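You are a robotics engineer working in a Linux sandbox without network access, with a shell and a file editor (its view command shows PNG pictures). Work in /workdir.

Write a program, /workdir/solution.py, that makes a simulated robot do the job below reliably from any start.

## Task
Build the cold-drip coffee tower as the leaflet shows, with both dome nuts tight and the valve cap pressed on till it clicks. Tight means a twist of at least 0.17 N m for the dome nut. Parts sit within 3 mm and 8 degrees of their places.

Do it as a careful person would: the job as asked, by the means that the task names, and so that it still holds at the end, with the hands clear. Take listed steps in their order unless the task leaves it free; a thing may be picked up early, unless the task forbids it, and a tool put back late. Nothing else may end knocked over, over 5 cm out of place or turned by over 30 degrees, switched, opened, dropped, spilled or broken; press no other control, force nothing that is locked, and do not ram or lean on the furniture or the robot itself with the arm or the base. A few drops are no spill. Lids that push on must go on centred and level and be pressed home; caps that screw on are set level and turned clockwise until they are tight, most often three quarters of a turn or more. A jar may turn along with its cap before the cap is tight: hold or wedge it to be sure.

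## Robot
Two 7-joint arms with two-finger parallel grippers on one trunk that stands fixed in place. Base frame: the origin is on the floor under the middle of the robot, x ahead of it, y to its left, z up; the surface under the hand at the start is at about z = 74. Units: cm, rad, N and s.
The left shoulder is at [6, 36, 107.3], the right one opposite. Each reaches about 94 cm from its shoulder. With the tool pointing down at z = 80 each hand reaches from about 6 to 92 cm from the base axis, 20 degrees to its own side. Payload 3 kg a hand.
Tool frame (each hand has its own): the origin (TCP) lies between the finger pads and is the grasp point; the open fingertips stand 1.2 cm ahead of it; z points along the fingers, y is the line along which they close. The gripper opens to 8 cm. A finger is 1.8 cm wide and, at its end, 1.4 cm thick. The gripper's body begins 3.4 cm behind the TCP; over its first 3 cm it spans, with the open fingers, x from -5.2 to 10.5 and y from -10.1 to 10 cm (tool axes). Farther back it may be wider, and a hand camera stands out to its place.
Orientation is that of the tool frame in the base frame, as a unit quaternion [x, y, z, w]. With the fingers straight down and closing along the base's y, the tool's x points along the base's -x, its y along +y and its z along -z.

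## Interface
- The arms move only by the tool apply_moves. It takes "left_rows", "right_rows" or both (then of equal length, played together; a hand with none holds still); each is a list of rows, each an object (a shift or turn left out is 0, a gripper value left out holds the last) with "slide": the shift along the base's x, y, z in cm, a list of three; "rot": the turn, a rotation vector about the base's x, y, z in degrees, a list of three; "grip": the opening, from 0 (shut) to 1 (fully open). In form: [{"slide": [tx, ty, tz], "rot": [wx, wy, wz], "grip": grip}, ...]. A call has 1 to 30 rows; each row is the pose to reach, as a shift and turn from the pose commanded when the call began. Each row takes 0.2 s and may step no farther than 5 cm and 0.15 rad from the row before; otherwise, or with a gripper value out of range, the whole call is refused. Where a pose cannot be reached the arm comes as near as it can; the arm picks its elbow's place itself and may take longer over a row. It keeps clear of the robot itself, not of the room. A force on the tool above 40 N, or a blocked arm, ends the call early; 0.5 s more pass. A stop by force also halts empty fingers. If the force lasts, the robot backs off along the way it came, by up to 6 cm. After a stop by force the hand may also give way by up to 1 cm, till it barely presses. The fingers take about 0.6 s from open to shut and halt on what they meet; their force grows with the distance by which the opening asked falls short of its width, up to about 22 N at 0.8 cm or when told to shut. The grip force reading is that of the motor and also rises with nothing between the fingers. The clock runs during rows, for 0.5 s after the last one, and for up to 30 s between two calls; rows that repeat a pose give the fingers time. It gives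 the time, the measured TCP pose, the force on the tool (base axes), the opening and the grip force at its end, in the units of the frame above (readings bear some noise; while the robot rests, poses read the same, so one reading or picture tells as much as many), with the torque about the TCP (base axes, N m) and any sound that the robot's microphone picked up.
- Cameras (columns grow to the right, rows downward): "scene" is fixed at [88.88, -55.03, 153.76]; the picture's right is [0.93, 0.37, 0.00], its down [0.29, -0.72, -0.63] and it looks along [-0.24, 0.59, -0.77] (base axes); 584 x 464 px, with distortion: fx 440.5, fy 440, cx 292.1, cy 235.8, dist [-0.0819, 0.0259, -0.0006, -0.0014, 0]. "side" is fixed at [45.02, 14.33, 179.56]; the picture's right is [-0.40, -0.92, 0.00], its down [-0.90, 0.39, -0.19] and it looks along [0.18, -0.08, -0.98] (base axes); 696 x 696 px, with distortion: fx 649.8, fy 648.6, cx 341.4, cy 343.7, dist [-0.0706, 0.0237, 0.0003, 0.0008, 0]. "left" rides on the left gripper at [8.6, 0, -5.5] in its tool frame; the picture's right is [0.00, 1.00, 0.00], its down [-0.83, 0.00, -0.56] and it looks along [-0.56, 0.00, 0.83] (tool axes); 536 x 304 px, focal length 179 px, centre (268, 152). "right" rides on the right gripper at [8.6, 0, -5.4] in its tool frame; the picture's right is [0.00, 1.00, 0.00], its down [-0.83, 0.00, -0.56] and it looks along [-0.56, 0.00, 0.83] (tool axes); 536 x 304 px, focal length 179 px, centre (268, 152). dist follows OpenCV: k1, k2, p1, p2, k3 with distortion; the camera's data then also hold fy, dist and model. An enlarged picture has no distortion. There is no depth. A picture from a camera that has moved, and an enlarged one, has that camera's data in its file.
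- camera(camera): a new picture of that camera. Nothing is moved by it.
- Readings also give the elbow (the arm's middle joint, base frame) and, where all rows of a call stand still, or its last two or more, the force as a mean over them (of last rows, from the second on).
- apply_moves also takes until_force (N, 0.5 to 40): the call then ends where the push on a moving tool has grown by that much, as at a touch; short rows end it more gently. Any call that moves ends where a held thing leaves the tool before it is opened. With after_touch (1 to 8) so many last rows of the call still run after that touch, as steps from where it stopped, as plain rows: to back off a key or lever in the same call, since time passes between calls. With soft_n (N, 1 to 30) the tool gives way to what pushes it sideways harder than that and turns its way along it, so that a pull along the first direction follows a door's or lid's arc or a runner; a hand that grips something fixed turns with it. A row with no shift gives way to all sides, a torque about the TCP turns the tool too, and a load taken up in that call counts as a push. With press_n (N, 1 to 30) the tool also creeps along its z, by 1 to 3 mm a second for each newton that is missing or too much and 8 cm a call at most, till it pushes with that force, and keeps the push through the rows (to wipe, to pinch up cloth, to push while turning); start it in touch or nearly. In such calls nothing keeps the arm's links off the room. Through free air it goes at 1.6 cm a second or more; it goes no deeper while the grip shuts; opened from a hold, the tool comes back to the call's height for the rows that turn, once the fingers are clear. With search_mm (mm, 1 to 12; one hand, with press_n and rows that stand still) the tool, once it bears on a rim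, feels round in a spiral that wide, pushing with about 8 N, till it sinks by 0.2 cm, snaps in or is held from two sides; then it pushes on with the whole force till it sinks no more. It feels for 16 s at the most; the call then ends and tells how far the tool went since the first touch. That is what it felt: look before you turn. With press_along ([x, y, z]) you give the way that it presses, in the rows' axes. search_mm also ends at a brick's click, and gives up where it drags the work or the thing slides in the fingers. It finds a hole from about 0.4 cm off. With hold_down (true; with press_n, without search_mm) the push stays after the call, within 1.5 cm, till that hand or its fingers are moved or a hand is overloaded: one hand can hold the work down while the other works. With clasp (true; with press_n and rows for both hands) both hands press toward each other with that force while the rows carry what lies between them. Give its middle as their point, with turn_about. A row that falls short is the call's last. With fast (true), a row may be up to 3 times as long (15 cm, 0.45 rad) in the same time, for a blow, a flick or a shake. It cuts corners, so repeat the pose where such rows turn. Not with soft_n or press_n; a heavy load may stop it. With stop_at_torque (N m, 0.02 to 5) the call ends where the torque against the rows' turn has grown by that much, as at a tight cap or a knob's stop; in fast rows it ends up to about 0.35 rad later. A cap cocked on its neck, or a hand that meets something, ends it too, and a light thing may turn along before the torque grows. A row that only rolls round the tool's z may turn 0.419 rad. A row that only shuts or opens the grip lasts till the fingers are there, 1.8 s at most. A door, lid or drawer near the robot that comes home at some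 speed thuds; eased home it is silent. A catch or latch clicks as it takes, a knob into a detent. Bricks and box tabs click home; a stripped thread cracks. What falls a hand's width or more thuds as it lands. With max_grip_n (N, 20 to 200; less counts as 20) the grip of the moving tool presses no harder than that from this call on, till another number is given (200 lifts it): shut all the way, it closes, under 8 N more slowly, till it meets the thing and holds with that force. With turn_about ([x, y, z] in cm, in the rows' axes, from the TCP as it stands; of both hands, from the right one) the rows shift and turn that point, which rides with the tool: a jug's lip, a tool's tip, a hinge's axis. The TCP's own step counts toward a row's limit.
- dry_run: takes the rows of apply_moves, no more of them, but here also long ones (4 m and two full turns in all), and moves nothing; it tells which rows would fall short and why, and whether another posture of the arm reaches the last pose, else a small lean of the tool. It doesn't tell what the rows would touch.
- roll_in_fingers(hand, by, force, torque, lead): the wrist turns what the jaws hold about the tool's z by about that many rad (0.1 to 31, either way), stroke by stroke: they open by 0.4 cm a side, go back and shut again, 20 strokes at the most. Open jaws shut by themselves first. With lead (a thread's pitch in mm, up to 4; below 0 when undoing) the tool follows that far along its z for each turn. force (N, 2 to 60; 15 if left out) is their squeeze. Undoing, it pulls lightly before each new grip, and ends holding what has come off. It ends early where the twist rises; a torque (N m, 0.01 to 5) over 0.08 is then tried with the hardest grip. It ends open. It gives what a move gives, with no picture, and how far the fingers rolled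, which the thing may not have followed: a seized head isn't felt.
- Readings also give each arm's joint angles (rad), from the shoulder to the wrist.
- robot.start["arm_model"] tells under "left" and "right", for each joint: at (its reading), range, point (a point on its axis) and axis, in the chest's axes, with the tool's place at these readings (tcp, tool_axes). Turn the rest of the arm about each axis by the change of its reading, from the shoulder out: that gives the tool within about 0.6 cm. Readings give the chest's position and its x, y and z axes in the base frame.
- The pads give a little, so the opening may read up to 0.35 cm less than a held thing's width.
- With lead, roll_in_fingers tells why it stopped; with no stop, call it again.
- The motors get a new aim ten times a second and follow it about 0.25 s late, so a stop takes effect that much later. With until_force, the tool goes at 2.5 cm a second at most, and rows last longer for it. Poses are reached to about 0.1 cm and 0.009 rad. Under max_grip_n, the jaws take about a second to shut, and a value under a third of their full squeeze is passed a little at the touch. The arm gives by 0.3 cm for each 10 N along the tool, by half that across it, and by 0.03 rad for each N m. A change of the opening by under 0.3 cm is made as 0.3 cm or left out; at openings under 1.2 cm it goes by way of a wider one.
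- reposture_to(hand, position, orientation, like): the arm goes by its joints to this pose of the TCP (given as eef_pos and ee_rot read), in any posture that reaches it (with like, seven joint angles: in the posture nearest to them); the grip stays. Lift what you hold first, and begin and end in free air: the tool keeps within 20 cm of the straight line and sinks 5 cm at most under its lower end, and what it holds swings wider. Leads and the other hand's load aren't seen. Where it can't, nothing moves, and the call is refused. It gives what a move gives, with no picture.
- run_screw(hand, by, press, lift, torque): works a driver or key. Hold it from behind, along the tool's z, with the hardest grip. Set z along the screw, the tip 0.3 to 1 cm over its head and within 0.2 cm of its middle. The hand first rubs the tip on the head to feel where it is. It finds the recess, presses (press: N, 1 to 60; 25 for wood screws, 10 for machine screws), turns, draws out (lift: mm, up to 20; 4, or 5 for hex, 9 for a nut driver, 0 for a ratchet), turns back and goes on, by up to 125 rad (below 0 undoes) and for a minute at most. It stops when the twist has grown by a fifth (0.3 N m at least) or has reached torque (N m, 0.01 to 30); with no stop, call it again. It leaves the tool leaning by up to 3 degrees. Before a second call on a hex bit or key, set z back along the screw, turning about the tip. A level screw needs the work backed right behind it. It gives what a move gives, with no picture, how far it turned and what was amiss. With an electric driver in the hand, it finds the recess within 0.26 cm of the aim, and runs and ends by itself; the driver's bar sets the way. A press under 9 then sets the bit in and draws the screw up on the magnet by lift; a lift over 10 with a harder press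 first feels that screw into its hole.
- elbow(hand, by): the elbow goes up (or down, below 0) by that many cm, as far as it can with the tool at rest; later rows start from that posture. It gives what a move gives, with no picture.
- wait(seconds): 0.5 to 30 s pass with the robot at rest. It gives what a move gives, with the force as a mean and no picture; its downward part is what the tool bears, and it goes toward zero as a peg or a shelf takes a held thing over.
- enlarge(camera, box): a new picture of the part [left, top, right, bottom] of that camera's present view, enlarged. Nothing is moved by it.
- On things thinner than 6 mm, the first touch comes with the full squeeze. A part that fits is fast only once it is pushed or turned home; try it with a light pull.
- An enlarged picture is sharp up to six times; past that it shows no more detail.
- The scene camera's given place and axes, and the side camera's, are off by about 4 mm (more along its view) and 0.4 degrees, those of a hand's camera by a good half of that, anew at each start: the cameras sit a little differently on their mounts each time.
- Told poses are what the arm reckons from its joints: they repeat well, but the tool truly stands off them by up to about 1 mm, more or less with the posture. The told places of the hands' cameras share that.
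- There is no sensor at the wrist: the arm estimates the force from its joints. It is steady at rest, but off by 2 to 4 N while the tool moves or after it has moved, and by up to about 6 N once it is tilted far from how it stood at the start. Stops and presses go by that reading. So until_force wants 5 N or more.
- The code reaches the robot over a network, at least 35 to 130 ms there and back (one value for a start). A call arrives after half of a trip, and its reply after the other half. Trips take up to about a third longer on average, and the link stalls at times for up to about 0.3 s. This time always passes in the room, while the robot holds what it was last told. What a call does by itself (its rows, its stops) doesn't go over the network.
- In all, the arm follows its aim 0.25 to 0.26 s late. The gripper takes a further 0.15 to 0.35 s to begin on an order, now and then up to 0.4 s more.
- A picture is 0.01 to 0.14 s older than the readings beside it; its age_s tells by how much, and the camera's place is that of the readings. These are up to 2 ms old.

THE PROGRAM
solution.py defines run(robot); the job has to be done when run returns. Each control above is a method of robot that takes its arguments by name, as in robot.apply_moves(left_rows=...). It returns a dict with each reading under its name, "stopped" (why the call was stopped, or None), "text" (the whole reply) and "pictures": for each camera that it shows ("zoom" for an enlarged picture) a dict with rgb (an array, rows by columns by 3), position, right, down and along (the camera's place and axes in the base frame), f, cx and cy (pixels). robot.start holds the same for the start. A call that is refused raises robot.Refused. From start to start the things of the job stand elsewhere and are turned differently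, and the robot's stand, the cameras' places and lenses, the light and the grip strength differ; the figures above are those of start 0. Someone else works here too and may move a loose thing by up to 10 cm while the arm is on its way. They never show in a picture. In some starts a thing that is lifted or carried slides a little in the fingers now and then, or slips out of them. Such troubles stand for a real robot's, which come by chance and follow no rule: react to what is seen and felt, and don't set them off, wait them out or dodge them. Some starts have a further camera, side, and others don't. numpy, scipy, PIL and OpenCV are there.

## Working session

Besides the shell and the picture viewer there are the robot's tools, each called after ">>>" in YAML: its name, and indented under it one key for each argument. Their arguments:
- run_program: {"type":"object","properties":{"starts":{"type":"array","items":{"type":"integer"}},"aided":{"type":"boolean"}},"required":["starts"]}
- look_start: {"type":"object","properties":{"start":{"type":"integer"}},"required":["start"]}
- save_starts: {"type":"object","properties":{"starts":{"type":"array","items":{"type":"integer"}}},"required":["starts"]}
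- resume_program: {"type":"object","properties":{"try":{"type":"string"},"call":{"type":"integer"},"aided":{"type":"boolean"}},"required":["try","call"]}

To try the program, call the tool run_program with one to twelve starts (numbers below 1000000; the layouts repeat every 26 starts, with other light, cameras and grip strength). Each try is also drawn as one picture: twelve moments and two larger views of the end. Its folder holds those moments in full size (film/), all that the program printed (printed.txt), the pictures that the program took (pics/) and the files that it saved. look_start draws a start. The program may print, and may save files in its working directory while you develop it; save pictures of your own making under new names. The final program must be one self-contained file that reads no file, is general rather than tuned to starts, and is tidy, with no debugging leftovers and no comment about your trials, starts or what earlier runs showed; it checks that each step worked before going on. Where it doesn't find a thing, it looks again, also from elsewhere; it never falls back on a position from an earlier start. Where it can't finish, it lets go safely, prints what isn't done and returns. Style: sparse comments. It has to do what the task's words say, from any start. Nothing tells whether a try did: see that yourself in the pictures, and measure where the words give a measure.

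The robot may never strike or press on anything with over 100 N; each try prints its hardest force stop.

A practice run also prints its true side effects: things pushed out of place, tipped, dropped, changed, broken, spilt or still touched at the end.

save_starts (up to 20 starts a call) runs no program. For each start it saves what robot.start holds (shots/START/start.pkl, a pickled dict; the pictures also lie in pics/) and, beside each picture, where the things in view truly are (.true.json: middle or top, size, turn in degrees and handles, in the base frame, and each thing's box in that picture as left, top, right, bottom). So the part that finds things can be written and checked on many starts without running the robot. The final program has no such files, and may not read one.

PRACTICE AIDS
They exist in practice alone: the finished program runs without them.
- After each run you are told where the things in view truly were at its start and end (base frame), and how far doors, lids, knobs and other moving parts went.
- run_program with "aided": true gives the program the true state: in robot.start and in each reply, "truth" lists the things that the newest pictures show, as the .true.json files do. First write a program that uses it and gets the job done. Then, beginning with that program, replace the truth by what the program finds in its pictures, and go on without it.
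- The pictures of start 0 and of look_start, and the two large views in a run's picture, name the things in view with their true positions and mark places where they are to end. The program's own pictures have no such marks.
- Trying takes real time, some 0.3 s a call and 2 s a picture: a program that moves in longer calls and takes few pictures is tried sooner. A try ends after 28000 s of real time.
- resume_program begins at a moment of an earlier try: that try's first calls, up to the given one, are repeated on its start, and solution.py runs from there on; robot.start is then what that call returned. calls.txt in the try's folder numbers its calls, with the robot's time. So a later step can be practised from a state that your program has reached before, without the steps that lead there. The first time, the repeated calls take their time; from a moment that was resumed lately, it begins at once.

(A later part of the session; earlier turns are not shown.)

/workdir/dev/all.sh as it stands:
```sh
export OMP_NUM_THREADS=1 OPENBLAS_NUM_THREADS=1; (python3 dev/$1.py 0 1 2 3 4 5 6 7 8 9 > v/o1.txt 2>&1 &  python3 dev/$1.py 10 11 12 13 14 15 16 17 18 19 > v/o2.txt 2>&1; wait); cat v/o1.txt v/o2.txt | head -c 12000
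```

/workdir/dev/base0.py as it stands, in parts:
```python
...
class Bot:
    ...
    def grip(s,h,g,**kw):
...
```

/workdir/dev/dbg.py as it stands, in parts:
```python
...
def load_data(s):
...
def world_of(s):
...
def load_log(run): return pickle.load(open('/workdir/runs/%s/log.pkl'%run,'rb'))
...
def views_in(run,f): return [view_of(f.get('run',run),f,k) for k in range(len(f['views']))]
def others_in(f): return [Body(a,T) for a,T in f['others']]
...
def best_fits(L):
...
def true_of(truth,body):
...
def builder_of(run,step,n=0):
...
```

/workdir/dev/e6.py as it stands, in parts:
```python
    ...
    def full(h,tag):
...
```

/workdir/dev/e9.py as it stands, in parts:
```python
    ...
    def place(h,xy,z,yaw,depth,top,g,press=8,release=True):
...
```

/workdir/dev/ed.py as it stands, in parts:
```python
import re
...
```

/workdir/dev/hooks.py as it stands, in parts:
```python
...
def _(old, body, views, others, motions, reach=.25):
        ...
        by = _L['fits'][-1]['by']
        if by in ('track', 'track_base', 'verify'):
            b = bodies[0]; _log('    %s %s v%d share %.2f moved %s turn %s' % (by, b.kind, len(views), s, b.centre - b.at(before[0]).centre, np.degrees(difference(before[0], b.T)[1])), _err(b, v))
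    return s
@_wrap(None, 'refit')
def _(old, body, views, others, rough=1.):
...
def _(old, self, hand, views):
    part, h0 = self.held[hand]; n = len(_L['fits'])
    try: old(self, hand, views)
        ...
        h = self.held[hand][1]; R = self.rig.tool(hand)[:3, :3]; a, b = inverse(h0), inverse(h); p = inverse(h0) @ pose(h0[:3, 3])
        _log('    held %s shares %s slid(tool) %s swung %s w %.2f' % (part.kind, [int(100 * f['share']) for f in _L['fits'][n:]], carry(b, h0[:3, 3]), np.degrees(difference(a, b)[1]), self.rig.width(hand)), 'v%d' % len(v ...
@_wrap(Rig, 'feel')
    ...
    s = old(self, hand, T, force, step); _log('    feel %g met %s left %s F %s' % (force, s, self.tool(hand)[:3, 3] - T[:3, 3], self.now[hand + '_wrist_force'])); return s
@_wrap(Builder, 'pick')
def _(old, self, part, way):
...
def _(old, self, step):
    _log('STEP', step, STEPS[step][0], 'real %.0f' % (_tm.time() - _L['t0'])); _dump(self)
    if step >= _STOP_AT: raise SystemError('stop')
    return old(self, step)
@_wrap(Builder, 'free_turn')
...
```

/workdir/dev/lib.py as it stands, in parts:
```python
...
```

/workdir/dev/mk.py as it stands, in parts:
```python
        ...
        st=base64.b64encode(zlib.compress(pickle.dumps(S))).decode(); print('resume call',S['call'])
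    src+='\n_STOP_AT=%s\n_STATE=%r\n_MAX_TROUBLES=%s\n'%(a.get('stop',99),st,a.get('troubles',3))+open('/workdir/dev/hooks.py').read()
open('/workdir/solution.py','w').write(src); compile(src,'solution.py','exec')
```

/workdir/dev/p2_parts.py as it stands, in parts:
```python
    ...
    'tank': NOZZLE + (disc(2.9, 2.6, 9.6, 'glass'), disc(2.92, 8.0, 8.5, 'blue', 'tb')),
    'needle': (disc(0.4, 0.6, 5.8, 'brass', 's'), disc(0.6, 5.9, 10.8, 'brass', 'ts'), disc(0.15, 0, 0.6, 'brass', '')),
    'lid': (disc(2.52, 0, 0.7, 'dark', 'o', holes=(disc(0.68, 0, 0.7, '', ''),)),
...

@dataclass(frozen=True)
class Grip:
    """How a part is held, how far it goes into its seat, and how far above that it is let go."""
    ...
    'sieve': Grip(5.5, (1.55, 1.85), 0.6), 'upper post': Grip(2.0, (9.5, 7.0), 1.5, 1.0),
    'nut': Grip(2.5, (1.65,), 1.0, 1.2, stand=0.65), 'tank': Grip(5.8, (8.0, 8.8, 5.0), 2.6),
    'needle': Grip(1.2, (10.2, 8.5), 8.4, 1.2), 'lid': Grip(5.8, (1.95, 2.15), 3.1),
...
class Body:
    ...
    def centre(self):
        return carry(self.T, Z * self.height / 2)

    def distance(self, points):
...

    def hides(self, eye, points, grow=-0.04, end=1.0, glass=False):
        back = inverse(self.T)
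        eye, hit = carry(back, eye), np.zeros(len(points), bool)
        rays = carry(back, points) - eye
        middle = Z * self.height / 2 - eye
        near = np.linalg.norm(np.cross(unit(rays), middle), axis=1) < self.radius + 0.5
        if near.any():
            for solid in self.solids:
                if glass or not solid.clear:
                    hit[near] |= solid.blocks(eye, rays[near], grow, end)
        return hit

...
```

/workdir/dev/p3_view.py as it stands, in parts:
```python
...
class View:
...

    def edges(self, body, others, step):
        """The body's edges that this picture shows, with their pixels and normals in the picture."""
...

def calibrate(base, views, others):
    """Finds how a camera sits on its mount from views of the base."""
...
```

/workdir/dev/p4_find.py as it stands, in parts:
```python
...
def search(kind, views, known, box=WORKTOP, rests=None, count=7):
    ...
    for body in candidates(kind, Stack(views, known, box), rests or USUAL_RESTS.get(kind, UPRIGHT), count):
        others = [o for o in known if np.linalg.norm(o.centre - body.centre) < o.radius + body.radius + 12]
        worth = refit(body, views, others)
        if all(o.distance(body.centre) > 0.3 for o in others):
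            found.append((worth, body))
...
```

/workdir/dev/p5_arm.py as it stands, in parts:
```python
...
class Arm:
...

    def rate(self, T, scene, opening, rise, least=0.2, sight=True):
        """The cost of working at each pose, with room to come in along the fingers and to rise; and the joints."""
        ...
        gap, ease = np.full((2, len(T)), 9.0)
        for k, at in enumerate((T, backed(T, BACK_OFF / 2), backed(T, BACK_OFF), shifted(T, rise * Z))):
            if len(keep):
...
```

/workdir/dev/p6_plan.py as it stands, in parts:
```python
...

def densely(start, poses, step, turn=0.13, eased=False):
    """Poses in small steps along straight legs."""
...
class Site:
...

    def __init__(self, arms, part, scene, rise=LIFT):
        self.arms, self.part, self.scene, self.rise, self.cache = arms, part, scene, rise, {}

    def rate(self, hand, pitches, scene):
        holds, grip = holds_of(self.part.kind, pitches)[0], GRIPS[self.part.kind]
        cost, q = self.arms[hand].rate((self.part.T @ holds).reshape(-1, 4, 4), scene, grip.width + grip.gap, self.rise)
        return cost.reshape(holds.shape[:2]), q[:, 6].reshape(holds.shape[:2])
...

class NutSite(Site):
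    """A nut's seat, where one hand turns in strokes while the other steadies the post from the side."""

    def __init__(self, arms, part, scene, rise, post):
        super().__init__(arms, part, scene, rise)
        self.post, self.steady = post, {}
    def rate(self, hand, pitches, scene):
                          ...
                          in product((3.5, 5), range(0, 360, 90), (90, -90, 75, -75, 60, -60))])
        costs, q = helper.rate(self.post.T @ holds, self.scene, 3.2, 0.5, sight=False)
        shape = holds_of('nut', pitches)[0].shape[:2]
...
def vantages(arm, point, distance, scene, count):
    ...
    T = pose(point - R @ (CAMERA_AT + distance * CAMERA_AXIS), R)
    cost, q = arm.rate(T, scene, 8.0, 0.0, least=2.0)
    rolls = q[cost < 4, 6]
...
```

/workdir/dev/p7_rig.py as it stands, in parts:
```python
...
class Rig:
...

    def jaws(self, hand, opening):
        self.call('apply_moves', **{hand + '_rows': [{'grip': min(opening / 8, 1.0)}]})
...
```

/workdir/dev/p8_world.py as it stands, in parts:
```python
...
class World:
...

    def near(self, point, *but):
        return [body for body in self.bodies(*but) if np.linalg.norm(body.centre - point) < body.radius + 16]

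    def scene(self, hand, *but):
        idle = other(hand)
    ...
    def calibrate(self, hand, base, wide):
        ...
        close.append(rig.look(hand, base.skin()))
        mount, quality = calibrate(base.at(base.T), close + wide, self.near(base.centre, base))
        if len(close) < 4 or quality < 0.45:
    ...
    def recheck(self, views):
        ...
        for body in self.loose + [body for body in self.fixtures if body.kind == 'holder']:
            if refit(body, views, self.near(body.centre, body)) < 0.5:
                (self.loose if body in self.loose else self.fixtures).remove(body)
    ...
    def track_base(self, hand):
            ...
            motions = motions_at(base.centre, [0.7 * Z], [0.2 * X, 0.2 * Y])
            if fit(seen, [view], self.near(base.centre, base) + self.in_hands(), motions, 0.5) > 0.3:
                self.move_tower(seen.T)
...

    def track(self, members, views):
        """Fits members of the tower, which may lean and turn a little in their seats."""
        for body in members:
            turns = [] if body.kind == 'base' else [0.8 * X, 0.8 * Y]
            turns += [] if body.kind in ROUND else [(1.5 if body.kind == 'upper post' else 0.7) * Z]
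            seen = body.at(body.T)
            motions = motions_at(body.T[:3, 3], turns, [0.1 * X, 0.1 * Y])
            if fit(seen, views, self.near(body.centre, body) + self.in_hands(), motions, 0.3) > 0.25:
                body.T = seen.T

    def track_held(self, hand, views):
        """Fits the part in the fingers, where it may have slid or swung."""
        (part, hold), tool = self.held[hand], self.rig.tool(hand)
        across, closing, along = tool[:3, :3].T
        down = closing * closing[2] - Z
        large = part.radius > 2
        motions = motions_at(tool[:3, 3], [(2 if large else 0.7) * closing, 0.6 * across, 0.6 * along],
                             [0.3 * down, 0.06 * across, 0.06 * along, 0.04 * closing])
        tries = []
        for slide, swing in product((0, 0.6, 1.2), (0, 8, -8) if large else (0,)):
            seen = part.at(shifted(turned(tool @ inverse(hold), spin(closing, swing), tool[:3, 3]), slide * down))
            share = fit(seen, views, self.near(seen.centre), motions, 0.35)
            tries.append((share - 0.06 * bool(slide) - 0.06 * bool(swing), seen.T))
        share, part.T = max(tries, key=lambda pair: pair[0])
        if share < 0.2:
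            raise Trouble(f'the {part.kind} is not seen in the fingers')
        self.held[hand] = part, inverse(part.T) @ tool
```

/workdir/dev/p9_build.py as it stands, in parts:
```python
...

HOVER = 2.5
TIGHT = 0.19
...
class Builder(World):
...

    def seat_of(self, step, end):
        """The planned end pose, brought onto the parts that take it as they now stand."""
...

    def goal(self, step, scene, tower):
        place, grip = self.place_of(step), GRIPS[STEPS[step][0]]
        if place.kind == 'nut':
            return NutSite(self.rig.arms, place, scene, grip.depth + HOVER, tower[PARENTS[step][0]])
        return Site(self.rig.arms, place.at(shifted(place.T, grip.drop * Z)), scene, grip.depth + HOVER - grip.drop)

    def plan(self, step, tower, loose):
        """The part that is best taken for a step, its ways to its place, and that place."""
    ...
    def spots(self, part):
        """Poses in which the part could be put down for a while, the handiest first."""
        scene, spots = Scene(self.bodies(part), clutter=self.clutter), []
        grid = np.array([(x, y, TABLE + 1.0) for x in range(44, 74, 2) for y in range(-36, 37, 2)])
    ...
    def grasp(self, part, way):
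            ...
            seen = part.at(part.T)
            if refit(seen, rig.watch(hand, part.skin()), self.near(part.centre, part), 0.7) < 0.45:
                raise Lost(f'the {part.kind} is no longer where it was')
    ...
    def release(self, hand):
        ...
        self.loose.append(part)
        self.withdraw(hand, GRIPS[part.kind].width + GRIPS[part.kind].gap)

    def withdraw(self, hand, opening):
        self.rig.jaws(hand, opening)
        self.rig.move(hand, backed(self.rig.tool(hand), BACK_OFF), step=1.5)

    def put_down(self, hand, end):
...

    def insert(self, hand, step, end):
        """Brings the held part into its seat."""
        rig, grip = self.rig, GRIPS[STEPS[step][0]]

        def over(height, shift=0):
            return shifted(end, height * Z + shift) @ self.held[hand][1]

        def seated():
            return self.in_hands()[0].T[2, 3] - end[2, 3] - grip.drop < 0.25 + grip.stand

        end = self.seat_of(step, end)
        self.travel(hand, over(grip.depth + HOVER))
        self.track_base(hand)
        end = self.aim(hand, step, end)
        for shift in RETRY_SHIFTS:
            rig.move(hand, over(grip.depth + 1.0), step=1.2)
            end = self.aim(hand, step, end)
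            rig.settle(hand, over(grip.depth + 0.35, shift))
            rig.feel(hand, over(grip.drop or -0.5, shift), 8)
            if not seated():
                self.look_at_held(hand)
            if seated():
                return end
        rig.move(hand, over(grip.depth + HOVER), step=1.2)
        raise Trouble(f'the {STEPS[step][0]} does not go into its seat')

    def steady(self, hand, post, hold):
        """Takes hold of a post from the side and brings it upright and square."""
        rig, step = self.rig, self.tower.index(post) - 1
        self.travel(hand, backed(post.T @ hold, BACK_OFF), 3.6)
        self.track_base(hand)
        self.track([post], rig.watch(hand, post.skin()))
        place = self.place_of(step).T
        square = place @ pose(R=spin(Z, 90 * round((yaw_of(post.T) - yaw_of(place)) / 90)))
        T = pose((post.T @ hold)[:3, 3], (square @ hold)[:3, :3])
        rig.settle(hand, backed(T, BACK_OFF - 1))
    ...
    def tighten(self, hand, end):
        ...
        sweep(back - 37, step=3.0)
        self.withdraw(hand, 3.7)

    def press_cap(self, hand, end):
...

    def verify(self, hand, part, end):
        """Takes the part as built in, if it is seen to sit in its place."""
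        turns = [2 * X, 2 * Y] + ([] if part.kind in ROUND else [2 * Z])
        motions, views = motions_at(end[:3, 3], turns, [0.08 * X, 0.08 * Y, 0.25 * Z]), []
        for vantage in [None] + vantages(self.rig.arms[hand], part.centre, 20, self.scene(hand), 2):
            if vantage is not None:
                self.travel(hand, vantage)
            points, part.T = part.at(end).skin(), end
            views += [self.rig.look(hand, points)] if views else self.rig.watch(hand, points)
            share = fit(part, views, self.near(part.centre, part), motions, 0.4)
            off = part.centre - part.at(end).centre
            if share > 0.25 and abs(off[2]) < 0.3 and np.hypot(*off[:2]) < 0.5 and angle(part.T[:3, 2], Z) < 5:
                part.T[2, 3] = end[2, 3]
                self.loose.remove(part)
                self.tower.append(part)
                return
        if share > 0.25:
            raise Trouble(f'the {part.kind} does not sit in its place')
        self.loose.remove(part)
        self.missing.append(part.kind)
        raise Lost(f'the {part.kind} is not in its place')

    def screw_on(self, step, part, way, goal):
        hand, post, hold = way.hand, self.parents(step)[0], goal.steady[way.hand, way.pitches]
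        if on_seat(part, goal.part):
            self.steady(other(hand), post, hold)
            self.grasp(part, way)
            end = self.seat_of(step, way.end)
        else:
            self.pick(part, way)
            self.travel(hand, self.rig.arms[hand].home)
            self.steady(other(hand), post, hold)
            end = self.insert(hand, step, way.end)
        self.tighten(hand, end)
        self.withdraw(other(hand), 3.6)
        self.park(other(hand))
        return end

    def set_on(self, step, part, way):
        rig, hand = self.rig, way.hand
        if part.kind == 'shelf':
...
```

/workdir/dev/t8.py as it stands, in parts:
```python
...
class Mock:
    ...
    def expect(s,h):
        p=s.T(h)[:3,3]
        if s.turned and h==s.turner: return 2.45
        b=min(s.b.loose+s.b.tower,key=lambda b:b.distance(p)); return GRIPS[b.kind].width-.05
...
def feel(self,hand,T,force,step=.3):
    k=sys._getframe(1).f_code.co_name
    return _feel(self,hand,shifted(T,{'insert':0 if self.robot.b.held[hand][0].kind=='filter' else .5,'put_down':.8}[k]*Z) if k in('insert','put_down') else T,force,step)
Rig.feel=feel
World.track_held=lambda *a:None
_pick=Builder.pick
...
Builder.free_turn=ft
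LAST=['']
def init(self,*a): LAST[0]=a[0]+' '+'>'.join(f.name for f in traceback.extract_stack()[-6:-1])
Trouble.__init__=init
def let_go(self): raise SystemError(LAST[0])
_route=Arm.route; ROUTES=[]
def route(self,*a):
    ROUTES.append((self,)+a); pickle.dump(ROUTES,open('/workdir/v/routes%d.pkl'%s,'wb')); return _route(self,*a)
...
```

```bash
cd /workdir && python3 - <<'E'
exec(open('/workdir/dev/ed.py').read())
sub('p2',"Grip(2.5, (1.65,), 1.0","Grip(2.5, (1.62, 1.78), 1.0")
sub('p2',"""disc(0.6, 5.9, 10.8, 'brass', 'ts'), disc(0.15, 0, 0.6, 'brass', '')),""","""disc(0.6, 5.9, 10.5, 'brass', 'o'),
               disc(0.45, 10.5, 10.8, 'brass', 't'), disc(0.15, 0, 0.6, 'brass', '')),""")
sub('p5',"def rate(self, T, scene, opening, rise, least=0.2, sight=True):","def rate(self, T, scene, opening, rise, back, least=0.2, sight=True):")
sub('p5',"(T, backed(T, BACK_OFF / 2), backed(T, BACK_OFF), shifted(T, rise * Z))","(T, backed(T, back / 2), backed(T, back), shifted(T, rise * Z))")
sub('p6',"""    def __init__(self, arms, part, scene, rise=LIFT):
        self.arms, self.part, self.scene, self.rise, self.cache = arms, part, scene, rise, {}
""","""    def __init__(self, arms, part, scene, rise=LIFT, back=BACK_OFF):
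        self.arms, self.part, self.scene, self.room, self.cache = arms, part, scene, (rise, back), {}
""")
sub('p6',"grip.width + grip.gap, self.rise)","grip.width + grip.gap, *self.room)")
sub('p6',"""    def __init__(self, arms, part, scene, rise, post):
        super().__init__(arms, part, scene, rise)""","""    def __init__(self, post, *site):
        super().__init__(*site)""")
sub('p6',"self.scene, 3.2, 0.5, sight=False)","self.scene, 3.2, 0.5, BACK_OFF, sight=False)")
sub('p6',"scene, 8.0, 0.0, least=2.0)","scene, 8.0, 0.0, 0.0, least=2.0)")
sub('p6',"""def densely(""","""def retreat(part):
    \"\"\"How far the open fingers go back to be clear of a part.\"\"\"
    return BACK_OFF if part.height > 2 else 3.3


def densely(""")
span('p9',"        if place.kind == 'nut':\n            return NutSite","    def plan(","""        site = self.rig.arms, place.at(shifted(place.T, grip.drop * Z)), scene, grip.depth + HOVER - grip.drop, retreat(place)
        return NutSite(tower[PARENTS[step][0]], *site) if place.kind == 'nut' else Site(*site)

""")
sub('p9',"HOVER = 2.5","HOVER = 2.2")
E
cat > dev/t10.py <<'E'
"""goal feasibility for the high steps"""
exec(open('/workdir/dev/lib.py').read())
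for s in [int(a) for a in sys.argv[1:]]:
    D=load_data(s); K=world_of(s); out=[]
    B=Builder.__new__(Builder); B.rig=Rig.__new__(Rig); B.rig.arms={h:Arm(D['start'],h) for h in HANDS}; B.clutter=np.load('/workdir/v/clutter%d.npy'%s)
    for step in (11,12,13,14,15,16):
      o=''
      for dx in (0,1.):
        B.tower=[K[0].at(shifted(K[0].T,dx*X))]; B.tower+=[B.place_of(k) for k in range(step)]
        B.fixtures=[b for b in K[1:] if b.kind not in GRIPS]; B.loose=[b for b in K if b.kind in [x[0] for x in STEPS[step:]]]
        g=B.goal(step,Scene(B.tower+B.loose+B.fixtures,clutter=B.clutter),B.tower); best=(np.inf,'',0)
        for p in (FEW_PITCHES,ALL_PITCHES):
            H=holds_of(STEPS[step][0],p)[0]
            for h in HANDS:
                c=g.ratings(h,p)[0]; i=np.unravel_index(c.argmin(),c.shape); best=min(best,(c.min(),h[0],angle(H[i][:3,2],-Z)))
            if best[0]<5: break
        o+='%.1f%s%.0f '%best
      out.append(o)
    print(s,'| '.join(out),flush=True)
E
time sh dev/all.sh t10
```

```text
0 4.2r20 4.7r20 | 2.0r0 2.0r0 | 0.3r0 0.4l10 | 1.1r10 1.3r10 | 0.7r10 0.7r10 | 0.7l10 0.7l10 
1 3.9r20 4.1r20 | 4.3r10 4.3r10 | 0.6r10 0.8r20 | 1.8r20 2.2r20 | 1.2r20 1.2r20 | 1.2r20 1.2r20 
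2 2.7r0 3.1r10 | 2.1r0 2.1r0 | 0.1r0 0.1r0 | 0.9r0 1.1r10 | 0.4r0 0.4r0 | 0.4r0 0.4r0 
3 2.2r0 2.2r0 | 2.3l0 2.3l0 | 0.1l0 0.1l0 | 0.7l0 0.7l0 | 0.4l0 0.4l0 | 0.4l0 0.4l0 
4 2.2r0 2.2r0 | 2.2l0 2.2l0 | 0.1l0 0.1l0 | 0.7l0 0.7r0 | 0.4l0 0.4l0 | 0.4l0 0.4l0 
5 2.2r0 1.8r0 | 2.6l0 2.2l0 | 0.1l0 0.1l0 | 0.7l0 0.7r0 | 0.4l0 0.4l0 | 0.4l0 0.4l0 
6 4.3l10 4.3l10 | 3.2l10 3.4l10 | 0.4r10 0.4r10 | 1.6r10 1.8r20 | 0.7r10 0.7r10 | 0.7r10 0.7r10 
7 2.4r0 2.8r10 | 3.9r0 3.9r0 | 0.4r0 0.4r10 | 1.1r10 1.4r10 | 0.7r10 0.7r10 | 0.7r10 0.7r10 
8 2.2r0 2.2r0 | 9.8l45 inf0 | 0.3r0 0.4r10 | 1.1r10 1.4r10 | 0.7r10 0.7r10 | 0.7r10 0.7r10 
9 2.3r0 2.3r0 | 2.3l0 2.3l0 | 0.1l0 0.1l0 | 0.7l0 0.7l0 | 0.4l0 0.4l0 | 0.4l0 0.4l0 
10 2.2l0 2.2l0 | 1.9r0 1.8r0 | 0.1l0 0.1l0 | 0.7l0 0.7r0 | 0.4l0 0.4l0 | 0.4l0 0.4l0 
11 3.9r10 4.2r10 | 2.3l0 2.4l0 | 0.1l0 0.1l0 | 0.7l0 0.7l0 | 0.4l0 0.4l0 | 0.4l0 0.4l0 
12 2.4r0 2.7r10 | 1.8l0 1.8l0 | 0.1l0 0.1l0 | 1.1l10 1.1l10 | 0.4l0 0.4l0 | 0.4l0 0.4l0 
13 2.2r0 2.2r0 | 3.8l10 3.9r0 | 0.1r0 0.1r0 | 0.7r0 0.7r0 | 0.4r0 0.4r0 | 0.4r0 0.4r0 
14 1.8r0 1.8r0 | 3.5l10 3.9r0 | 0.1r0 0.1r0 | 1.1r10 1.1r10 | 0.4r0 0.4r0 | 0.4r0 0.4r0 
15 2.7r0 2.6r0 | 2.3l0 2.3l0 | 0.1l0 0.1l0 | 0.7l0 0.7l0 | 0.4l0 0.4l0 | 0.4l0 0.4l0 
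16 3.9l0 3.9l0 | 1.8l0 1.8l0 | 0.1l0 0.1l0 | 0.7l0 0.7l0 | 0.4l0 0.4l0 | 0.4l0 0.4l0 
17 3.9l0 3.9l0 | 3.0l10 3.2l10 | 0.4l10 0.4l10 | 1.8l20 1.8l20 | 0.7l10 0.9l10 | 0.7l10 0.8l10 
18 1.8r0 1.8r0 | 3.9r0 3.9r0 | 0.1r0 0.1r0 | 0.7r0 0.7r0 | 0.4r0 0.4r0 | 0.4r0 0.4r0 
19 2.8r10 3.3r10 | 3.9r0 3.9r0 | 0.4r10 0.4r10 | 1.6r10 1.8r20 | 0.7r10 0.7r10 | 0.7r10 0.7r10 
real	0m44.953s
user	1m27.137s
sys	0m0.618s
```

```bash
cd /workdir && cat > /tmp/n8.py <<'E'
exec(open('/workdir/dev/lib.py').read())
s=8; step=12
D=load_data(s); K=world_of(s)
B=Builder.__new__(Builder); B.rig=Rig.__new__(Rig); B.rig.arms={h:Arm(D['start'],h) for h in HANDS}; B.clutter=np.load('/workdir/v/clutter%d.npy'%s)
B.tower=[K[0]]; B.tower+=[B.place_of(k) for k in range(step)]
B.fixtures=[b for b in K[1:] if b.kind not in GRIPS]; B.loose=[b for b in K if b.kind in [x[0] for x in STEPS[step:]]]
sc=Scene(B.tower+B.loose+B.fixtures,clutter=B.clutter); g=B.goal(step,sc,B.tower); print(g.part.centre,[(b.kind,b.centre.round()) for b in B.fixtures+B.loose])
for h in HANDS:
    helper=B.rig.arms[other(h)]
    P=list(product((3.5, 5,7), range(0, 360, 90), (105,-105,90, -90, 75, -75, 60, -60,45,-45)))
    holds = np.array([pose(height * Z, spin(Z, turn) @ spin(Y, pitch) @ DOWN) for height, turn, pitch in P])
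    for back in (6,3.5):
        costs, q = helper.rate(g.post.T @ holds, g.scene, 3.2, 0.5, back,sight=False)
        print(h,'helper',[(P[k],round(float(costs[k]),1)) for k in np.argsort(costs)[:8] if np.isfinite(costs[k])])
    for p in (ALL_PITCHES,):
        c=Site.rate(g,h,p,sc)[0]; print('   alone',np.isfinite(c).sum(1), 'with',g.rate(h,p,sc)[0].min())
    T=g.post.T@holds; print(np.sort(np.linalg.norm(backed(T,20.7)[:,:3,3]-helper.points[1],axis=1))[::6])
E
python3 /tmp/n8.py
```

```text
[ 81.85 -11.52 100.91] [('leaflet', array([99., -1., 87.])), ('holder', array([80., 17., 75.])), ('rack', array([ 83., -34.,  76.])), ('tank', array([79.,  4., 79.])), ('lid', array([53., 12., 75.])), ('cap', array([ 58., -17.,  75.])), ('nut', array([59., -7., 75.])), ('nut', array([ 68., -40.,  75.])), ('needle', array([ 83., -43.,  80.]))]
left helper [((5, 90, 75), 5.9), ((3.5, 90, 75), 6.6), ((3.5, 270, -90), 7.5), ((3.5, 90, 90), 7.5), ((5, 90, 90), 7.5), ((7, 270, -90), 7.5), ((7, 90, 90), 7.5), ((5, 270, -90), 7.5)]
left helper [((5, 90, 75), 5.9), ((3.5, 90, 75), 6.6), ((3.5, 270, -90), 7.5), ((3.5, 90, 90), 7.5), ((5, 90, 90), 7.5), ((7, 270, -90), 7.5), ((7, 90, 90), 7.5), ((5, 270, -90), 7.5)]
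   alone [0 0 0 0 0 0 0 0 0 1 2 1 1 0 0 0 0 0 0 0 0 0 0 0 0 0 4 1 1 2 1 1 0 0 0 0 0 0] with 9.75049721243897
[63.25 63.69 64.61 65.17 67.27 72.42 72.79 72.89 73.73 74.1  87.73 89.77 91.29 92.25 92.75 92.83 95.78 97.86 98.99 99.45]
right helper []
right helper []
   alone [ 0  7  9  9 11  0  0  0  0  4  6  3  4  1  2  0  0  0  0  0  7  9  9 11 10  8 11  6  4  6  3  4  1  2  0  0  0  0] with inf
[ 71.48  71.86  73.07  73.21  76.04  84.68  84.85  85.14  85.43  86.12  95.74  97.39  98.65  99.5   99.97 103.33 106.46 108.6  109.71 110.06]
```

```bash
cd /workdir && python3 - <<'E'
exec(open('/workdir/dev/ed.py').read())
# --- fits from several guesses
sub('p3','''def calibrate(base''','''def best_fit(body, guesses, views, others, motions, reach):
    """Fits the body from where it is thought to be and from other poses, which have to do better."""
    tries = [body.at(T) for T in [body.T] + guesses]
    shares = np.array([fit(seen, views, others, motions, reach) for seen in tries])
    best = np.argmax(shares - 0.06 * (np.arange(len(tries)) > 0))
    body.T = tries[best].T
    return shares[best]


def calibrate(base''')
sub('p4','''        others = [o for o in known if np.linalg.norm(o.centre - body.centre) < o.radius + body.radius + 12]
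        worth = refit(body, views, others)
        if all(o.distance(body.centre) > 0.3 for o in others):''','''        worth = refit(body, views, known)
        if all(o.distance(body.centre) > 0.3 for o in known):''')
span('p2','    def hides(self','    def edges(self','''    def hides(self, eye, points, grow=-0.04, end=1.0, glass=False):
        hit, middle = np.zeros(len(points), bool), self.centre - eye
        near = np.square(unit(points - eye) @ middle) > middle @ middle - (self.radius + 0.5) ** 2
        if near.any():
            back = inverse(self.T)
            for solid in self.solids:
                if glass or not solid.clear:
                    hit[near] |= solid.blocks(carry(back, eye), (points[near] - eye) @ self.T[:3, :3], grow, end)
        return hit

''')
sub('p2','''        return carry(self.T, Z * self.height / 2)
''','''        return self.T[:3, 3] + self.T[:3, 2] * self.height / 2

    @property
    def fair_share(self):
        """The least share of its edges that pictures bear out where the body truly is."""
        return 0.3 if any(s.tone in ('glass', 'grain') for s in self.solids) else 0.42
''')
span('p8','    def near(self','    def scene(','''    def round_about(self, *but):
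        """All that may hide a thing."""
        return self.bodies(*but) + self.in_hands()

''')
sub('p8','self.near(base.centre, base) + self.in_hands()','self.round_about(base)')
sub('p8','self.near(base.centre, base)','self.bodies(base)')
sub('p8','self.near(body.centre, body)) < 0.5','self.bodies(body)) < 0.5')
span('p8','    def track(self, members',None,'''    def track(self, members, views):
        """Fits members of the tower, which may lean and turn a little in their seats."""
        for body in members:
            turns = [] if body.kind == 'base' else [0.8 * X, 0.8 * Y]
            turns += [] if body.kind in ROUND else [(1.5 if body.kind == 'upper post' else 0.7) * Z]
            seen = body.at(body.T)
            motions = motions_at(body.T[:3, 3], turns, [0.1 * X, 0.1 * Y])
            if best_fit(seen, leanings(body), views, self.round_about(body), motions, 0.3) > 0.25:
                body.T = seen.T

    def track_held(self, hand, views):
        """Fits the part in the fingers. It stays square between the pads, but may slide and swing there."""
        (part, hold), tool = self.held[hand], self.rig.tool(hand)
        across, closing, along = tool[:3, :3].T
        down, large = closing * closing[2] - Z, part.radius > 2
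        motions = motions_at(tool[:3, 3], [(2 if large else 0.7) * closing], [0.3 * down, 0.06 * across, 0.06 * along])
        likely = product((0, 0.6, 1.2), (0,), (0, 8, -8) if large else (0,))
        unlikely = product((-0.6, 0, 0.6, 1.2, 1.9), (0, 0.6, -0.6), (0, 8, -8, 17, -17, 28, -28, 42, -42))
        for slips in (likely, unlikely):
            part.T = tool @ inverse(hold)
            guesses = [shifted(turned(part.T, spin(closing, swing), tool[:3, 3]), sunk * down + side * np.cross(closing, down))
                       for sunk, side, swing in slips if sunk or side or swing]
            share = best_fit(part, guesses, views, self.bodies(), motions, 0.35)
            if share > part.fair_share - 0.08:
                break
        if share < 0.2:
            raise Trouble(f'the {part.kind} is not seen in the fingers')
        self.held[hand] = part, inverse(part.T) @ tool


def leanings(body):
    """The poses into which a part may tip in its seat: only the needle has much play."""
    upright = pose(body.T[:3, 3] + 1.5 * (body.T[:3, 2] - Z))
    return [turned(upright, spin(spin(Z, way) @ X, lean), carry(upright, 1.5 * Z))
            for lean, ways in ((0, 1), (3.3, 6), (6.5, 10)) for way in np.arange(ways) * 360 / ways
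            if body.kind == 'needle']
''')
span('p6','class NutSite','@dataclass\nclass Transfer','''def side_holds(arm, post, scene):
    """The best ways to take a post from the side: cost, the tool's pose on the post, and joints."""
    holds = np.array([pose(height * Z, spin(Z, turn) @ spin(Y, pitch) @ DOWN) for height, turn, pitch
                      in product((3.5, 5), range(0, 360, 90), (90, -90, 75, -75, 60, -60))])
    costs, q = arm.rate(post.T @ holds, scene, 3.2, 0.5, BACK_OFF, sight=False)
    return [(costs[k] - 5, holds[k], q[k]) for k in np.argsort(costs)[:8] if np.isfinite(costs[k])]


class NutSite(Site):
    """A nut's seat, where one hand turns in strokes while the other steadies a post: if it can, the nut's own."""

    def __init__(self, posts, *site):
        super().__init__(*site)
        self.posts, self.steady = posts, {}

    def rate(self, hand, pitches, scene):
        helper, shape = self.arms[other(hand)], holds_of('nut', pitches)[0].shape[:2]
        best = np.full(shape, np.inf), np.zeros(shape)
        for post, extra in zip(self.posts, (0, 4)):
            for effort, hold, q in side_holds(helper, post, self.scene) if best[0].min() > extra + 2 else ():
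                cost, roll = super().rate(hand, pitches, Scene(scene.bodies, helper.all_balls(q, 3.2)))
                linked = np.isfinite(cost) & np.isfinite(np.roll(cost, 1, 1)) & (np.abs(roll - np.roll(roll, 1, 1)) < 1)
                back, forth = (np.cumprod([np.roll(linked, way * n + min(way, 0), 1) for n in range(shape[1])], 0).sum(0)
                               for way in (1, -1))
                cost += extra + effort / 3 + 14 / np.maximum(back + forth, 1) + np.minimum(back, forth).clip(0, 2) / -2 + 1
                cost[back + forth < 3] = np.inf
                if cost.min() < best[0].min():
                    best, self.steady[hand, pitches] = (cost, roll), (post, hold)
        return best


''')
sub('p9',"""        return NutSite(tower[PARENTS[step][0]], *site) if place.kind == 'nut' else Site(*site)
""","""        if place.kind != 'nut':
            return Site(*site)
        posts = [body for body in tower if body.kind == 'upper post']
        return NutSite(sorted(posts, key=lambda post: post is not tower[PARENTS[step][0]]), *site)
""")
sub('p9','self.near(part.centre, part)','self.bodies(part)')
span('p9','    def seat_of(','    def goal(','''    def mouth(self, step, body):
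        """Where a member of the tower takes the part of that step."""
        place = self.place_of(step)
        x = POST_X * round(carry(inverse(body.T), place.T[:3, 3])[0] / POST_X) * (body.width > POST_X)
        return np.r_[carry(body.T, (x, 0, 3.0 if place.kind == 'needle' else body.height))[:2], place.T[2, 3]]

    def seat_of(self, step, end):
        """The planned end pose, brought onto the parts that take it as they now stand."""
        kind, parents = STEPS[step][0], self.parents(step)
        mouths = [self.mouth(step, body) for body in parents[:2 if kind == 'shelf' else 1]]
        line = mouths[0] - mouths[1] if kind == 'shelf' else parents[0].T[:3, 0]
        turn = 0 if kind in ROUND else (np.degrees(np.arctan2(line[1], line[0])) - yaw_of(end) + 45) % 90 - 45
        return pose(np.mean(mouths, 0), spin(Z, turn) @ end[:3, :3])

''')
span('p9','    def insert(','    def steady(','''    def insert(self, hand, step, end):
        """Brings the held part into its seat."""
        rig, part, grip = self.rig, self.held[hand][0], GRIPS[STEPS[step][0]]

        def over(height, shift=0):
            return shifted(end, height * Z + shift) @ self.held[hand][1]

        def seated():
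            return abs(self.in_hands()[0].T[2, 3] - end[2, 3] - grip.drop - grip.stand / 2) < 0.35 + grip.stand / 2

        end = self.seat_of(step, end)
        self.travel(hand, over(grip.depth + HOVER))
        self.track_base(hand)
        end = self.aim(hand, step, end)
        for shift in RETRY_SHIFTS:
            rig.move(hand, over(grip.depth + 1.0), step=1.2)
            end = self.aim(hand, step, end)
            rig.settle(hand, over(grip.depth + 0.45, shift))
            if part.kind == 'lid':
                if rig.feel(hand, over(grip.depth - 1.0, shift), 7):
                    continue
                self.look_at_held(hand)
                if angle(part.T[:3, 2], Z) > 4:
                    continue
                end = pose(self.mouth(step, self.parents(step)[1]), end[:3, :3])
                rig.settle(hand, over(grip.depth - 1.2))
            met = rig.feel(hand, over(grip.drop or -0.8, shift), 8)
            if met and not seated() and part.width < 1.5:
                rig.feel_round(hand)
            if seated() and (met or grip.drop):
                return end
        rig.move(hand, over(grip.depth + HOVER), step=1.2)
        raise Trouble(f'the {part.kind} does not go into its seat')

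''')
sub('p7','''    def jaws(self''','''    def feel_round(self, hand):
        """Searches, pressing down, for the hole beside which the held part has landed."""
        self.call('apply_moves', **{hand + '_rows': [{}, {}]}, press_n=8, press_along=[0, 0, -1], search_mm=4)

    def jaws(self''')
sub('p9','''        self.withdraw(hand, GRIPS[part.kind].width + GRIPS[part.kind].gap)

    def withdraw(self, hand, opening):
        self.rig.jaws(hand, opening)
        self.rig.move(hand, backed(self.rig.tool(hand), BACK_OFF), step=1.5)
''','''        self.withdraw(hand, GRIPS[part.kind].width + GRIPS[part.kind].gap, retreat(part))

    def withdraw(self, hand, opening, by=BACK_OFF):
        self.rig.jaws(hand, opening)
        self.rig.move(hand, backed(self.rig.tool(hand), by), step=1.5)
''')
sub('p9',"        self.withdraw(hand, 3.7)\n","        self.withdraw(hand, 3.7, retreat(nut))\n")
span('p9','    def verify(','    def set_on(','''    def verify(self, hand, part, end):
        """Takes the part as built in, if it is seen to sit in its place."""
        turns = [2 * X, 2 * Y] + ([] if part.kind in ROUND else [2 * Z])
        motions, views = motions_at(end[:3, 3], turns, [0.08 * X, 0.08 * Y, 0.25 * Z]), []
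        for vantage in [None] + vantages(self.rig.arms[hand], part.centre, 20, self.scene(hand), 2):
            if vantage is not None:
                self.travel(hand, vantage)
            points, part.T = part.at(end).skin(), end
            views += [self.rig.look(hand, points)] if views else self.rig.watch(hand, points)
            share = best_fit(part, leanings(part), views, self.bodies(part), motions, 0.4)
            off, lean = part.T[:3, 3] - end[:3, 3], angle(part.T[:3, 2], Z) / (2 if part.kind == 'needle' else 1)
            if share > part.fair_share and abs(off[2]) < 0.3 and np.hypot(*off[:2]) < 0.5 and lean < 5:
                part.T[2, 3] = end[2, 3]
                self.loose.remove(part)
                self.tower.append(part)
                return
        if share > part.fair_share:
            raise Trouble(f'the {part.kind} does not sit in its place')
        self.loose.remove(part)
        self.missing.append(part.kind)
        raise Lost(f'the {part.kind} is not in its place')

    def screw_on(self, step, part, way, goal):
        hand, helper, own = way.hand, other(way.hand), self.parents(step)[0]
        post, hold = goal.steady[hand, way.pitches]
        if on_seat(part, goal.part):
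            self.steady(helper, post, hold)
            self.grasp(part, way)
            end = self.seat_of(step, way.end)
        else:
            self.pick(part, way)
            self.travel(hand, self.rig.arms[hand].home)
            self.steady(helper, post, hold)
            end = self.insert(hand, step, way.end)
        self.tighten(hand, end)
        if post is not own:
            for _, hold, _ in side_holds(self.rig.arms[hand], own, self.scene(hand))[:1]:
                self.steady(hand, own, hold)
                self.withdraw(hand, 3.6)
        self.withdraw(helper, 3.6)
        self.park(helper)
        return end

''')
s=open('/workdir/dev/hooks.py').read()
s=s.replace("""        if by in ('track', 'track_base', 'verify'):
            b = bodies[0]; _log('    %s %s v%d share %.2f moved %s turn %s' % (by, b.kind, len(views), s, b.centre - b.at(before[0]).centre, np.degrees(difference(before[0], b.T)[1])), _err(b, v))
    return s
""","""        if by == 'track_base': _said(by, body, before[0], views, s)
    return s
def _said(by, b, T, views, s):
    _log('    %s %s v%d share %.2f moved %s turn %s' % (by, b.kind, len(views), s, b.centre - b.at(T).centre, np.degrees(difference(T, b.T)[1])), _err(b, views[0]))
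@_wrap(None, 'best_fit')
def _(old, body, guesses, views, others, motions, reach):
    T, n = body.T.copy(), len(_L['fits']); s = old(body, guesses, views, others, motions, reach); by = _sys._getframe(2).f_code.co_name
    F = _L['fits'][n:]; _L['shares'] = [int(100 * f['share']) for f in F]
    _L['fits'][n:] = [dict(f, by=by) for f in F if np.allclose(f['after'], body.T)][:1]
    if by != 'track_held': _said(by, body, T, views, s)
    else: _L.setdefault('held', []).append((_L['shares'][:1], int(100 * s), len(guesses)))
    return s
""")
s=s.replace("part, h0 = self.held[hand]; n = len(_L['fits'])","part, h0 = self.held[hand]; _L['held'] = []").replace("[int(100 * f['share']) for f in _L['fits'][n:]], carry","_L['held'], carry")
s=s.replace("@_wrap(Builder, 'pick')","""@_wrap(Builder, 'seat_of')
def _(old, self, step, end):
    T = old(self, step, end)
    if _INJECT and _sys._getframe(2).f_code.co_name == 'aim':
        _L[step] = _L.get(step, 0) + 1
        if _L[step] == 2: T = shifted(T, spin(Z, 77 * step) @ X * _INJECT)
    return T
@_wrap(Rig, 'feel_round')
def _(old, self, hand):
    T = self.tool(hand); old(self, hand); _log('    round moved', difference(T, self.tool(hand))[0], 'F', self.now[hand + '_wrist_force'])
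@_wrap(Builder, 'pick')""")
open('/workdir/dev/hooks.py','w').write(s)
s=open('/workdir/dev/mk.py').read().replace("src+='\\n_STOP_AT","src+='\\n_INJECT=%s'%a.get('inject',0)+'\\n_STOP_AT"); open('/workdir/dev/mk.py','w').write(s)
s=open('/workdir/dev/t8.py').read().replace("else .5,'put_down'","else .8*(T[2,3]<self.tool(hand)[2,3]-1.46),'put_down'").replace("    return _feel(self,hand,shifted","    return k=='insert' and force==8 and (_feel(self,hand,shifted(T,(self.robot.b.held[hand][0].kind!='filter')*.8*Z),force,step) or True) or _feel(self,hand,shifted").replace("else .8*(T[2,3]<self.tool(hand)[2,3]-1.46),'put_down'","else 0,'put_down'").replace("World.track_held=lambda *a:None","def th(self,hand,views): self.held[hand][0].T=self.in_hands()[0].T\nWorld.track_held=th")
open('/workdir/dev/t8.py','w').write(s)
E
grep -n "near(" dev/p*.py; python3 - <<'E'
exec(open('/workdir/dev/lib.py').read())
for s in (2,10,4):
    run='021_start%d'%s; L=load_log(run); B=[f for f in best_fits(L) if f['kind']=='needle']
    for f in B[:9]:
        V=views_in(run,f); b=Body('needle',f['before']); t=true_of(f['truth'],b)
        if f['by']=='refit': O=builder_of(run,14); sh=refit(b,V,[o for o in O.bodies() if o.kind!='needle'],.7)
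        elif f['by']=='track_held': continue
        else: sh=best_fit(b,leanings(b),V,others_in(f),f['motions'],f['reach'])
        print(s,f['no'],f['by'],'%.2f'%sh,t and (b.centre-t['centre'],t['tilt']),'%.1f'%angle(b.T[:3,2],Z))
E
```

```text
2 728 refit 1.25 (array([ 0.05, -0.11, -0.  ]), 0) 0.0
2 755 verify 0.56 (array([ 0.01, -0.06, -0.18]), 6) 4.7
2 774 track 0.51 (array([ 0.02, -0.01, -0.11]), 6) 6.5
2 777 track 0.57 (array([-0.  ,  0.02, -0.11]), 6) 6.6
2 810 track 0.32 (array([-0.04,  0.24, -0.08]), 6) 1.1
2 813 track 0.38 (array([-0.06, -0.25, -0.11]), 8) 7.1
10 760 refit 1.32 (array([-0.12,  0.05, -0.  ]), 0) 0.0
10 788 verify 0.68 (array([-0.09, -0.03, -0.08]), 5) 6.1
10 809 track 0.63 (array([-0.09, -0.04, -0.11]), 5) 6.6
10 812 track 0.60 (array([-0.07, -0.05, -0.11]), 5) 6.8
10 821 track 0.62 (array([-0.1 , -0.02, -0.11]), 6) 6.6
10 829 track 0.61 (array([-0.13, -0.05, -0.11]), 6) 6.5
4 809 refit 1.22 (array([ 0.07,  0.11, -0.  ]), 0) 0.0
4 833 verify 0.59 (array([ 0.1 ,  0.02, -0.06]), 2) 1.4
4 854 track 0.54 (array([ 0.01,  0.01, -0.08]), 2) 1.1
4 857 track 0.55 (array([-0.04, -0.05, -0.08]), 2) 1.4
4 886 track 0.57 (array([-0.02, -0.07, -0.08]), 0) 0.4
4 889 track 0.53 (array([ 0.01, -0.07, -0.08]), 0) 0.4
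```

```bash
cd /workdir && time sh dev/all.sh t8 | cut -c1-330
```

```text
0 tower 17 sim 1009 real 33 nut r c6.3 lean 20/19 | t35 | t110 | nut r c3.1 lean 0/0 | t170 | t55
1 tower 17 sim 1067 real 22 glass l c7.6 lean 33/75 | nut l c5.6 lean 10/10 | t40 | t70 | nut r c5.3 lean 0/0 | t60 | t60
2 tower 17 sim 1011 real 27 nut r c3.6 lean 0/0 | t80 | t170 | nut r c4.5 lean 0/0 | t170 | t70
Trying again: there is no room to turn the nut
3 tower 12 sim 658 real 21 nut r c4.2 lean 10/10 | t125 | t40 | nut r c5.9 lean 10/10 | short 0.4 | short 0.3 | short 0.3 | short 0.2 | t0 | t0 | there is no room to turn the nut <module>>build>do_step>screw_on>tighten
4 tower 17 sim 1005 real 28 nut r c3.9 lean 0/0 | t115 | t40 | nut r c5.4 lean 0/0 | t45 | t75
5 tower 17 sim 991 real 32 nut r c3.9 lean 0/0 | t40 | t120 | nut l c6.1 lean 10/10 | t135 | t30
6 tower 17 sim 1089 real 36 tank l c7.2 lean 21/50 STAGE | nut l c5.6 lean 10/10 | t55 | t55 | nut l c6.7 lean 20/20 | t65 | t25
7 tower 17 sim 1033 real 22 tank l c5.7 lean 30/30 STAGE | nut r c3.4 lean 0/0 | t55 | t170 | nut r c4.9 lean 0/0 | t60 | t60
Trying again: the post is not in the fingers
8 tower 12 sim 912 real 58 nut l c4.0 lean 0/0 | t170 | t100 | nut r c8.8 lean 10/9 | t75 | t70 | the post is not in the fingers <module>>build>do_step>screw_on>steady
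9 tower 17 sim 996 real 20 nut r c3.5 lean 0/0 | t100 | t60 | nut r c5.2 lean 0/0 | t75 | t45
10 tower 17 sim 1011 real 28 nut l c3.3 lean 0/0 | t100 | t170 | nut r c2.9 lean 0/0 | t100 | t170
11 tower 17 sim 1004 real 28 nut r c5.6 lean 10/10 | t65 | t105 | nut l c3.4 lean 0/0 | t170 | t165
12 tower 17 sim 1176 real 30 sieve l c3.0 lean 10/10 STAGE | tank l c7.1 lean 14/50 STAGE | nut r c3.4 lean 0/0 | t80 | t170 | nut l c3.0 lean 0/0 | t15 | t35
13 tower 17 sim 1053 real 24 cap r c1.8 lean 0/0 STAGE | nut r c3.4 lean 0/0 | t100 | t50 | nut r c5.0 lean 0/0 | t45 | t75
14 tower 17 sim 1017 real 25 cap r c3.2 lean 10/10 STAGE | nut r c2.6 lean 0/0 | t50 | t170 | nut r c4.9 lean 0/0 | t75 | t45
15 tower 17 sim 1019 real 23 nut r c3.7 lean 0/0 | t65 | t85 | nut r c5.1 lean 0/0 | t75 | t45
16 tower 17 sim 1124 real 40 glass l c5.3 lean 14/50 STAGE | sieve r c7.1 lean 30/30 | nut l c5.6 lean 0/0 | t75 | t45 | nut r c5.0 lean 0/0 | t45 | t75
Trying again: no way is found to bring the tank to its place
17 tower 13 sim 910 real 24 shelf r c8.1 lean 19/20 | nut l c4.7 lean 0/0 | t75 | t45 | nut l c4.6 lean 10/10 | t125 | t30 | no way is found to bring the tank to its place <module>>build>do_step
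18 tower 17 sim 1069 real 20 cap r c2.5 lean 10/10 STAGE | sieve r c7.5 lean 30/30 | nut r c2.6 lean 0/0 | t50 | t170 | nut r c4.9 lean 0/0 | t45 | t65
Trying again: no way is found to bring the cap to its place
19 tower 16 sim 1045 real 22 glass l c5.4 lean 21/51 STAGE | lid l c7.5 lean 30/30 STAGE | nut r c4.1 lean 10/10 | t45 | t120 | nut r c4.7 lean 0/0 | t75 | t45 | no way is found to bring the cap to its place <module>>build>do_step
real	4m58.939s
user	9m19.769s
sys	0m0.479s
```

```bash
cd /workdir && sed -i "s/if s.turned and h==s.turner: return 2.45/if s.turned and h==s.turner and p[2]>100: return 2.45/" dev/t8.py && cat > /tmp/d3.py <<'E'
src=open('/workdir/dev/t8.py').read()
src=src.replace("LAST=['']","""LAST=['']
_tr=World.travel
def tr(self,hand,goal,opening=None):
    q0=self.rig.joints(hand); _tr(self,hand,goal,opening)
    if len(self.tower)>=int(os.environ['FROM']): print(hand,goal[:3,3],'q0',q0,'q',self.rig.joints(hand),'plan',self.rig.arms[hand].posture(goal[None])[0])
World.travel=tr""")
exec(src)
E
FROM=13 python3 /tmp/d3.py 3 | cut -c1-250; python3 - <<'E'
exec(open('/workdir/dev/lib.py').read())
D=load_data(3); a=Arm(D['start'],'right'); print(a.low,a.high)
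for s in (17,19):
    print(s,[(b.kind,b.centre.round().tolist()[:2],int(yaw_of(b.T@pose(R=spin(Y,-90)) if angle(b.T[:3,2],Z)>20 else b.T))) for b in world_of(s) if 'post' not in b.kind])
E
```

```text
right [ 63. -45. 105.] q0 [ 0.09  0.4   0.6   1.67 -0.05  1.17 -1.72] q [-0.56  0.18  0.25  1.94  0.6   1.21 -2.02] plan [-0.42  0.17  0.09  1.94  0.62  1.23 -2.03]
right [ 52.24 -16.8   81.62] q0 [-0.56  0.18  0.25  1.94  0.6   1.21 -2.02] q [ 0.24  0.34  0.15  2.49  0.12  0.16 -0.52] plan [ 0.23  0.34  0.16  2.49  0.11  0.16 -0.52]
right [ 63. -45. 105.] q0 [ 0.26  0.39  0.14  2.45  0.11  0.15 -0.51] q [-0.8   0.2   0.5   1.95  0.55  1.19 -1.99] plan [-0.42  0.17  0.09  1.94  0.62  1.23 -2.03]
left [50.76 -9.79 92.31] q0 [-0.34  0.18  0.01  1.94  0.64  1.23 -2.04] q [-0.88 -1.7   1.73  2.19 -0.57  0.07 -0.8 ] plan [ 1.1   0.53 -0.06  2.12 -2.03  1.31 -0.42]
right [ 56.76  -9.83 104.99] q0 [-0.8   0.2   0.5   1.95  0.55  1.19 -1.99] q [-0.39  0.02  0.88  2.16 -0.07  0.8   0.28] plan [ 0.36  0.01  0.13  2.16 -0.06  0.8   0.27]
Trying again: there is no room to turn the nut
3 tower 12 sim 658 real 15 nut r c4.2 lean 10/10 | t125 | t40 | nut r c5.9 lean 10/10 | short 0.4 | short 0.3 | short 0.3 | short 0.2 | t0 | t0 | there is no room to turn the nut <module>>build>do_step>screw_on>tighten
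[-2.86 -1.73 -2.86  0.1  -2.86 -0.58 -3.65] [2.86 1.73 2.86 3.04 2.86 3.12 2.08]
17 [('base', [76.0, 7.0], 85), ('leaflet', [97.0, -6.0], 174), ('shelf', [59.0, -34.0], 80), ('shelf', [66.0, -15.0], -174), ('holder', [81.0, 29.0], 87), ('tank', [95.0, 29.0], 0), ('glass', [59.0, 25.0], 0), ('flask', [71.0, 23.0], 0), ('lid', [56.0, 11.0], 0), ('sieve', [57.0, 37.0], 0), ('funnel', [68.0, 38.0], 0), ('filter', [64.0, 7.0], 0), ('cap', [50.0, -29.0], 0), ('nut', [51.0, -11.0], 0), ('nut', [62.0, -1.0], 0), ('rack', [82.0, -20.0], -82), ('needle', [83.0, -30.0], -82)]
19 [('base', [74.0, -3.0], 87), ('leaflet', [102.0, 7.0], -177), ('shelf', [72.0, -24.0], 121), ('shelf', [64.0, -28.0], 121), ('holder', [77.0, 26.0], 72), ('tank', [54.0, 14.0], 0), ('glass', [63.0, 22.0], 162), ('flask', [55.0, 26.0], 0), ('lid', [85.0, 0.0], 0), ('sieve', [53.0, 4.0], 0), ('funnel', [62.0, -5.0], 0), ('filter', [52.0, -16.0], 0), ('cap', [88.0, -11.0], 0), ('nut', [52.0, -23.0], 0), ('nut', [51.0, -35.0], 0), ('rack', [84.0, -26.0], -96), ('needle', [83.0, -36.0], -96)]
```

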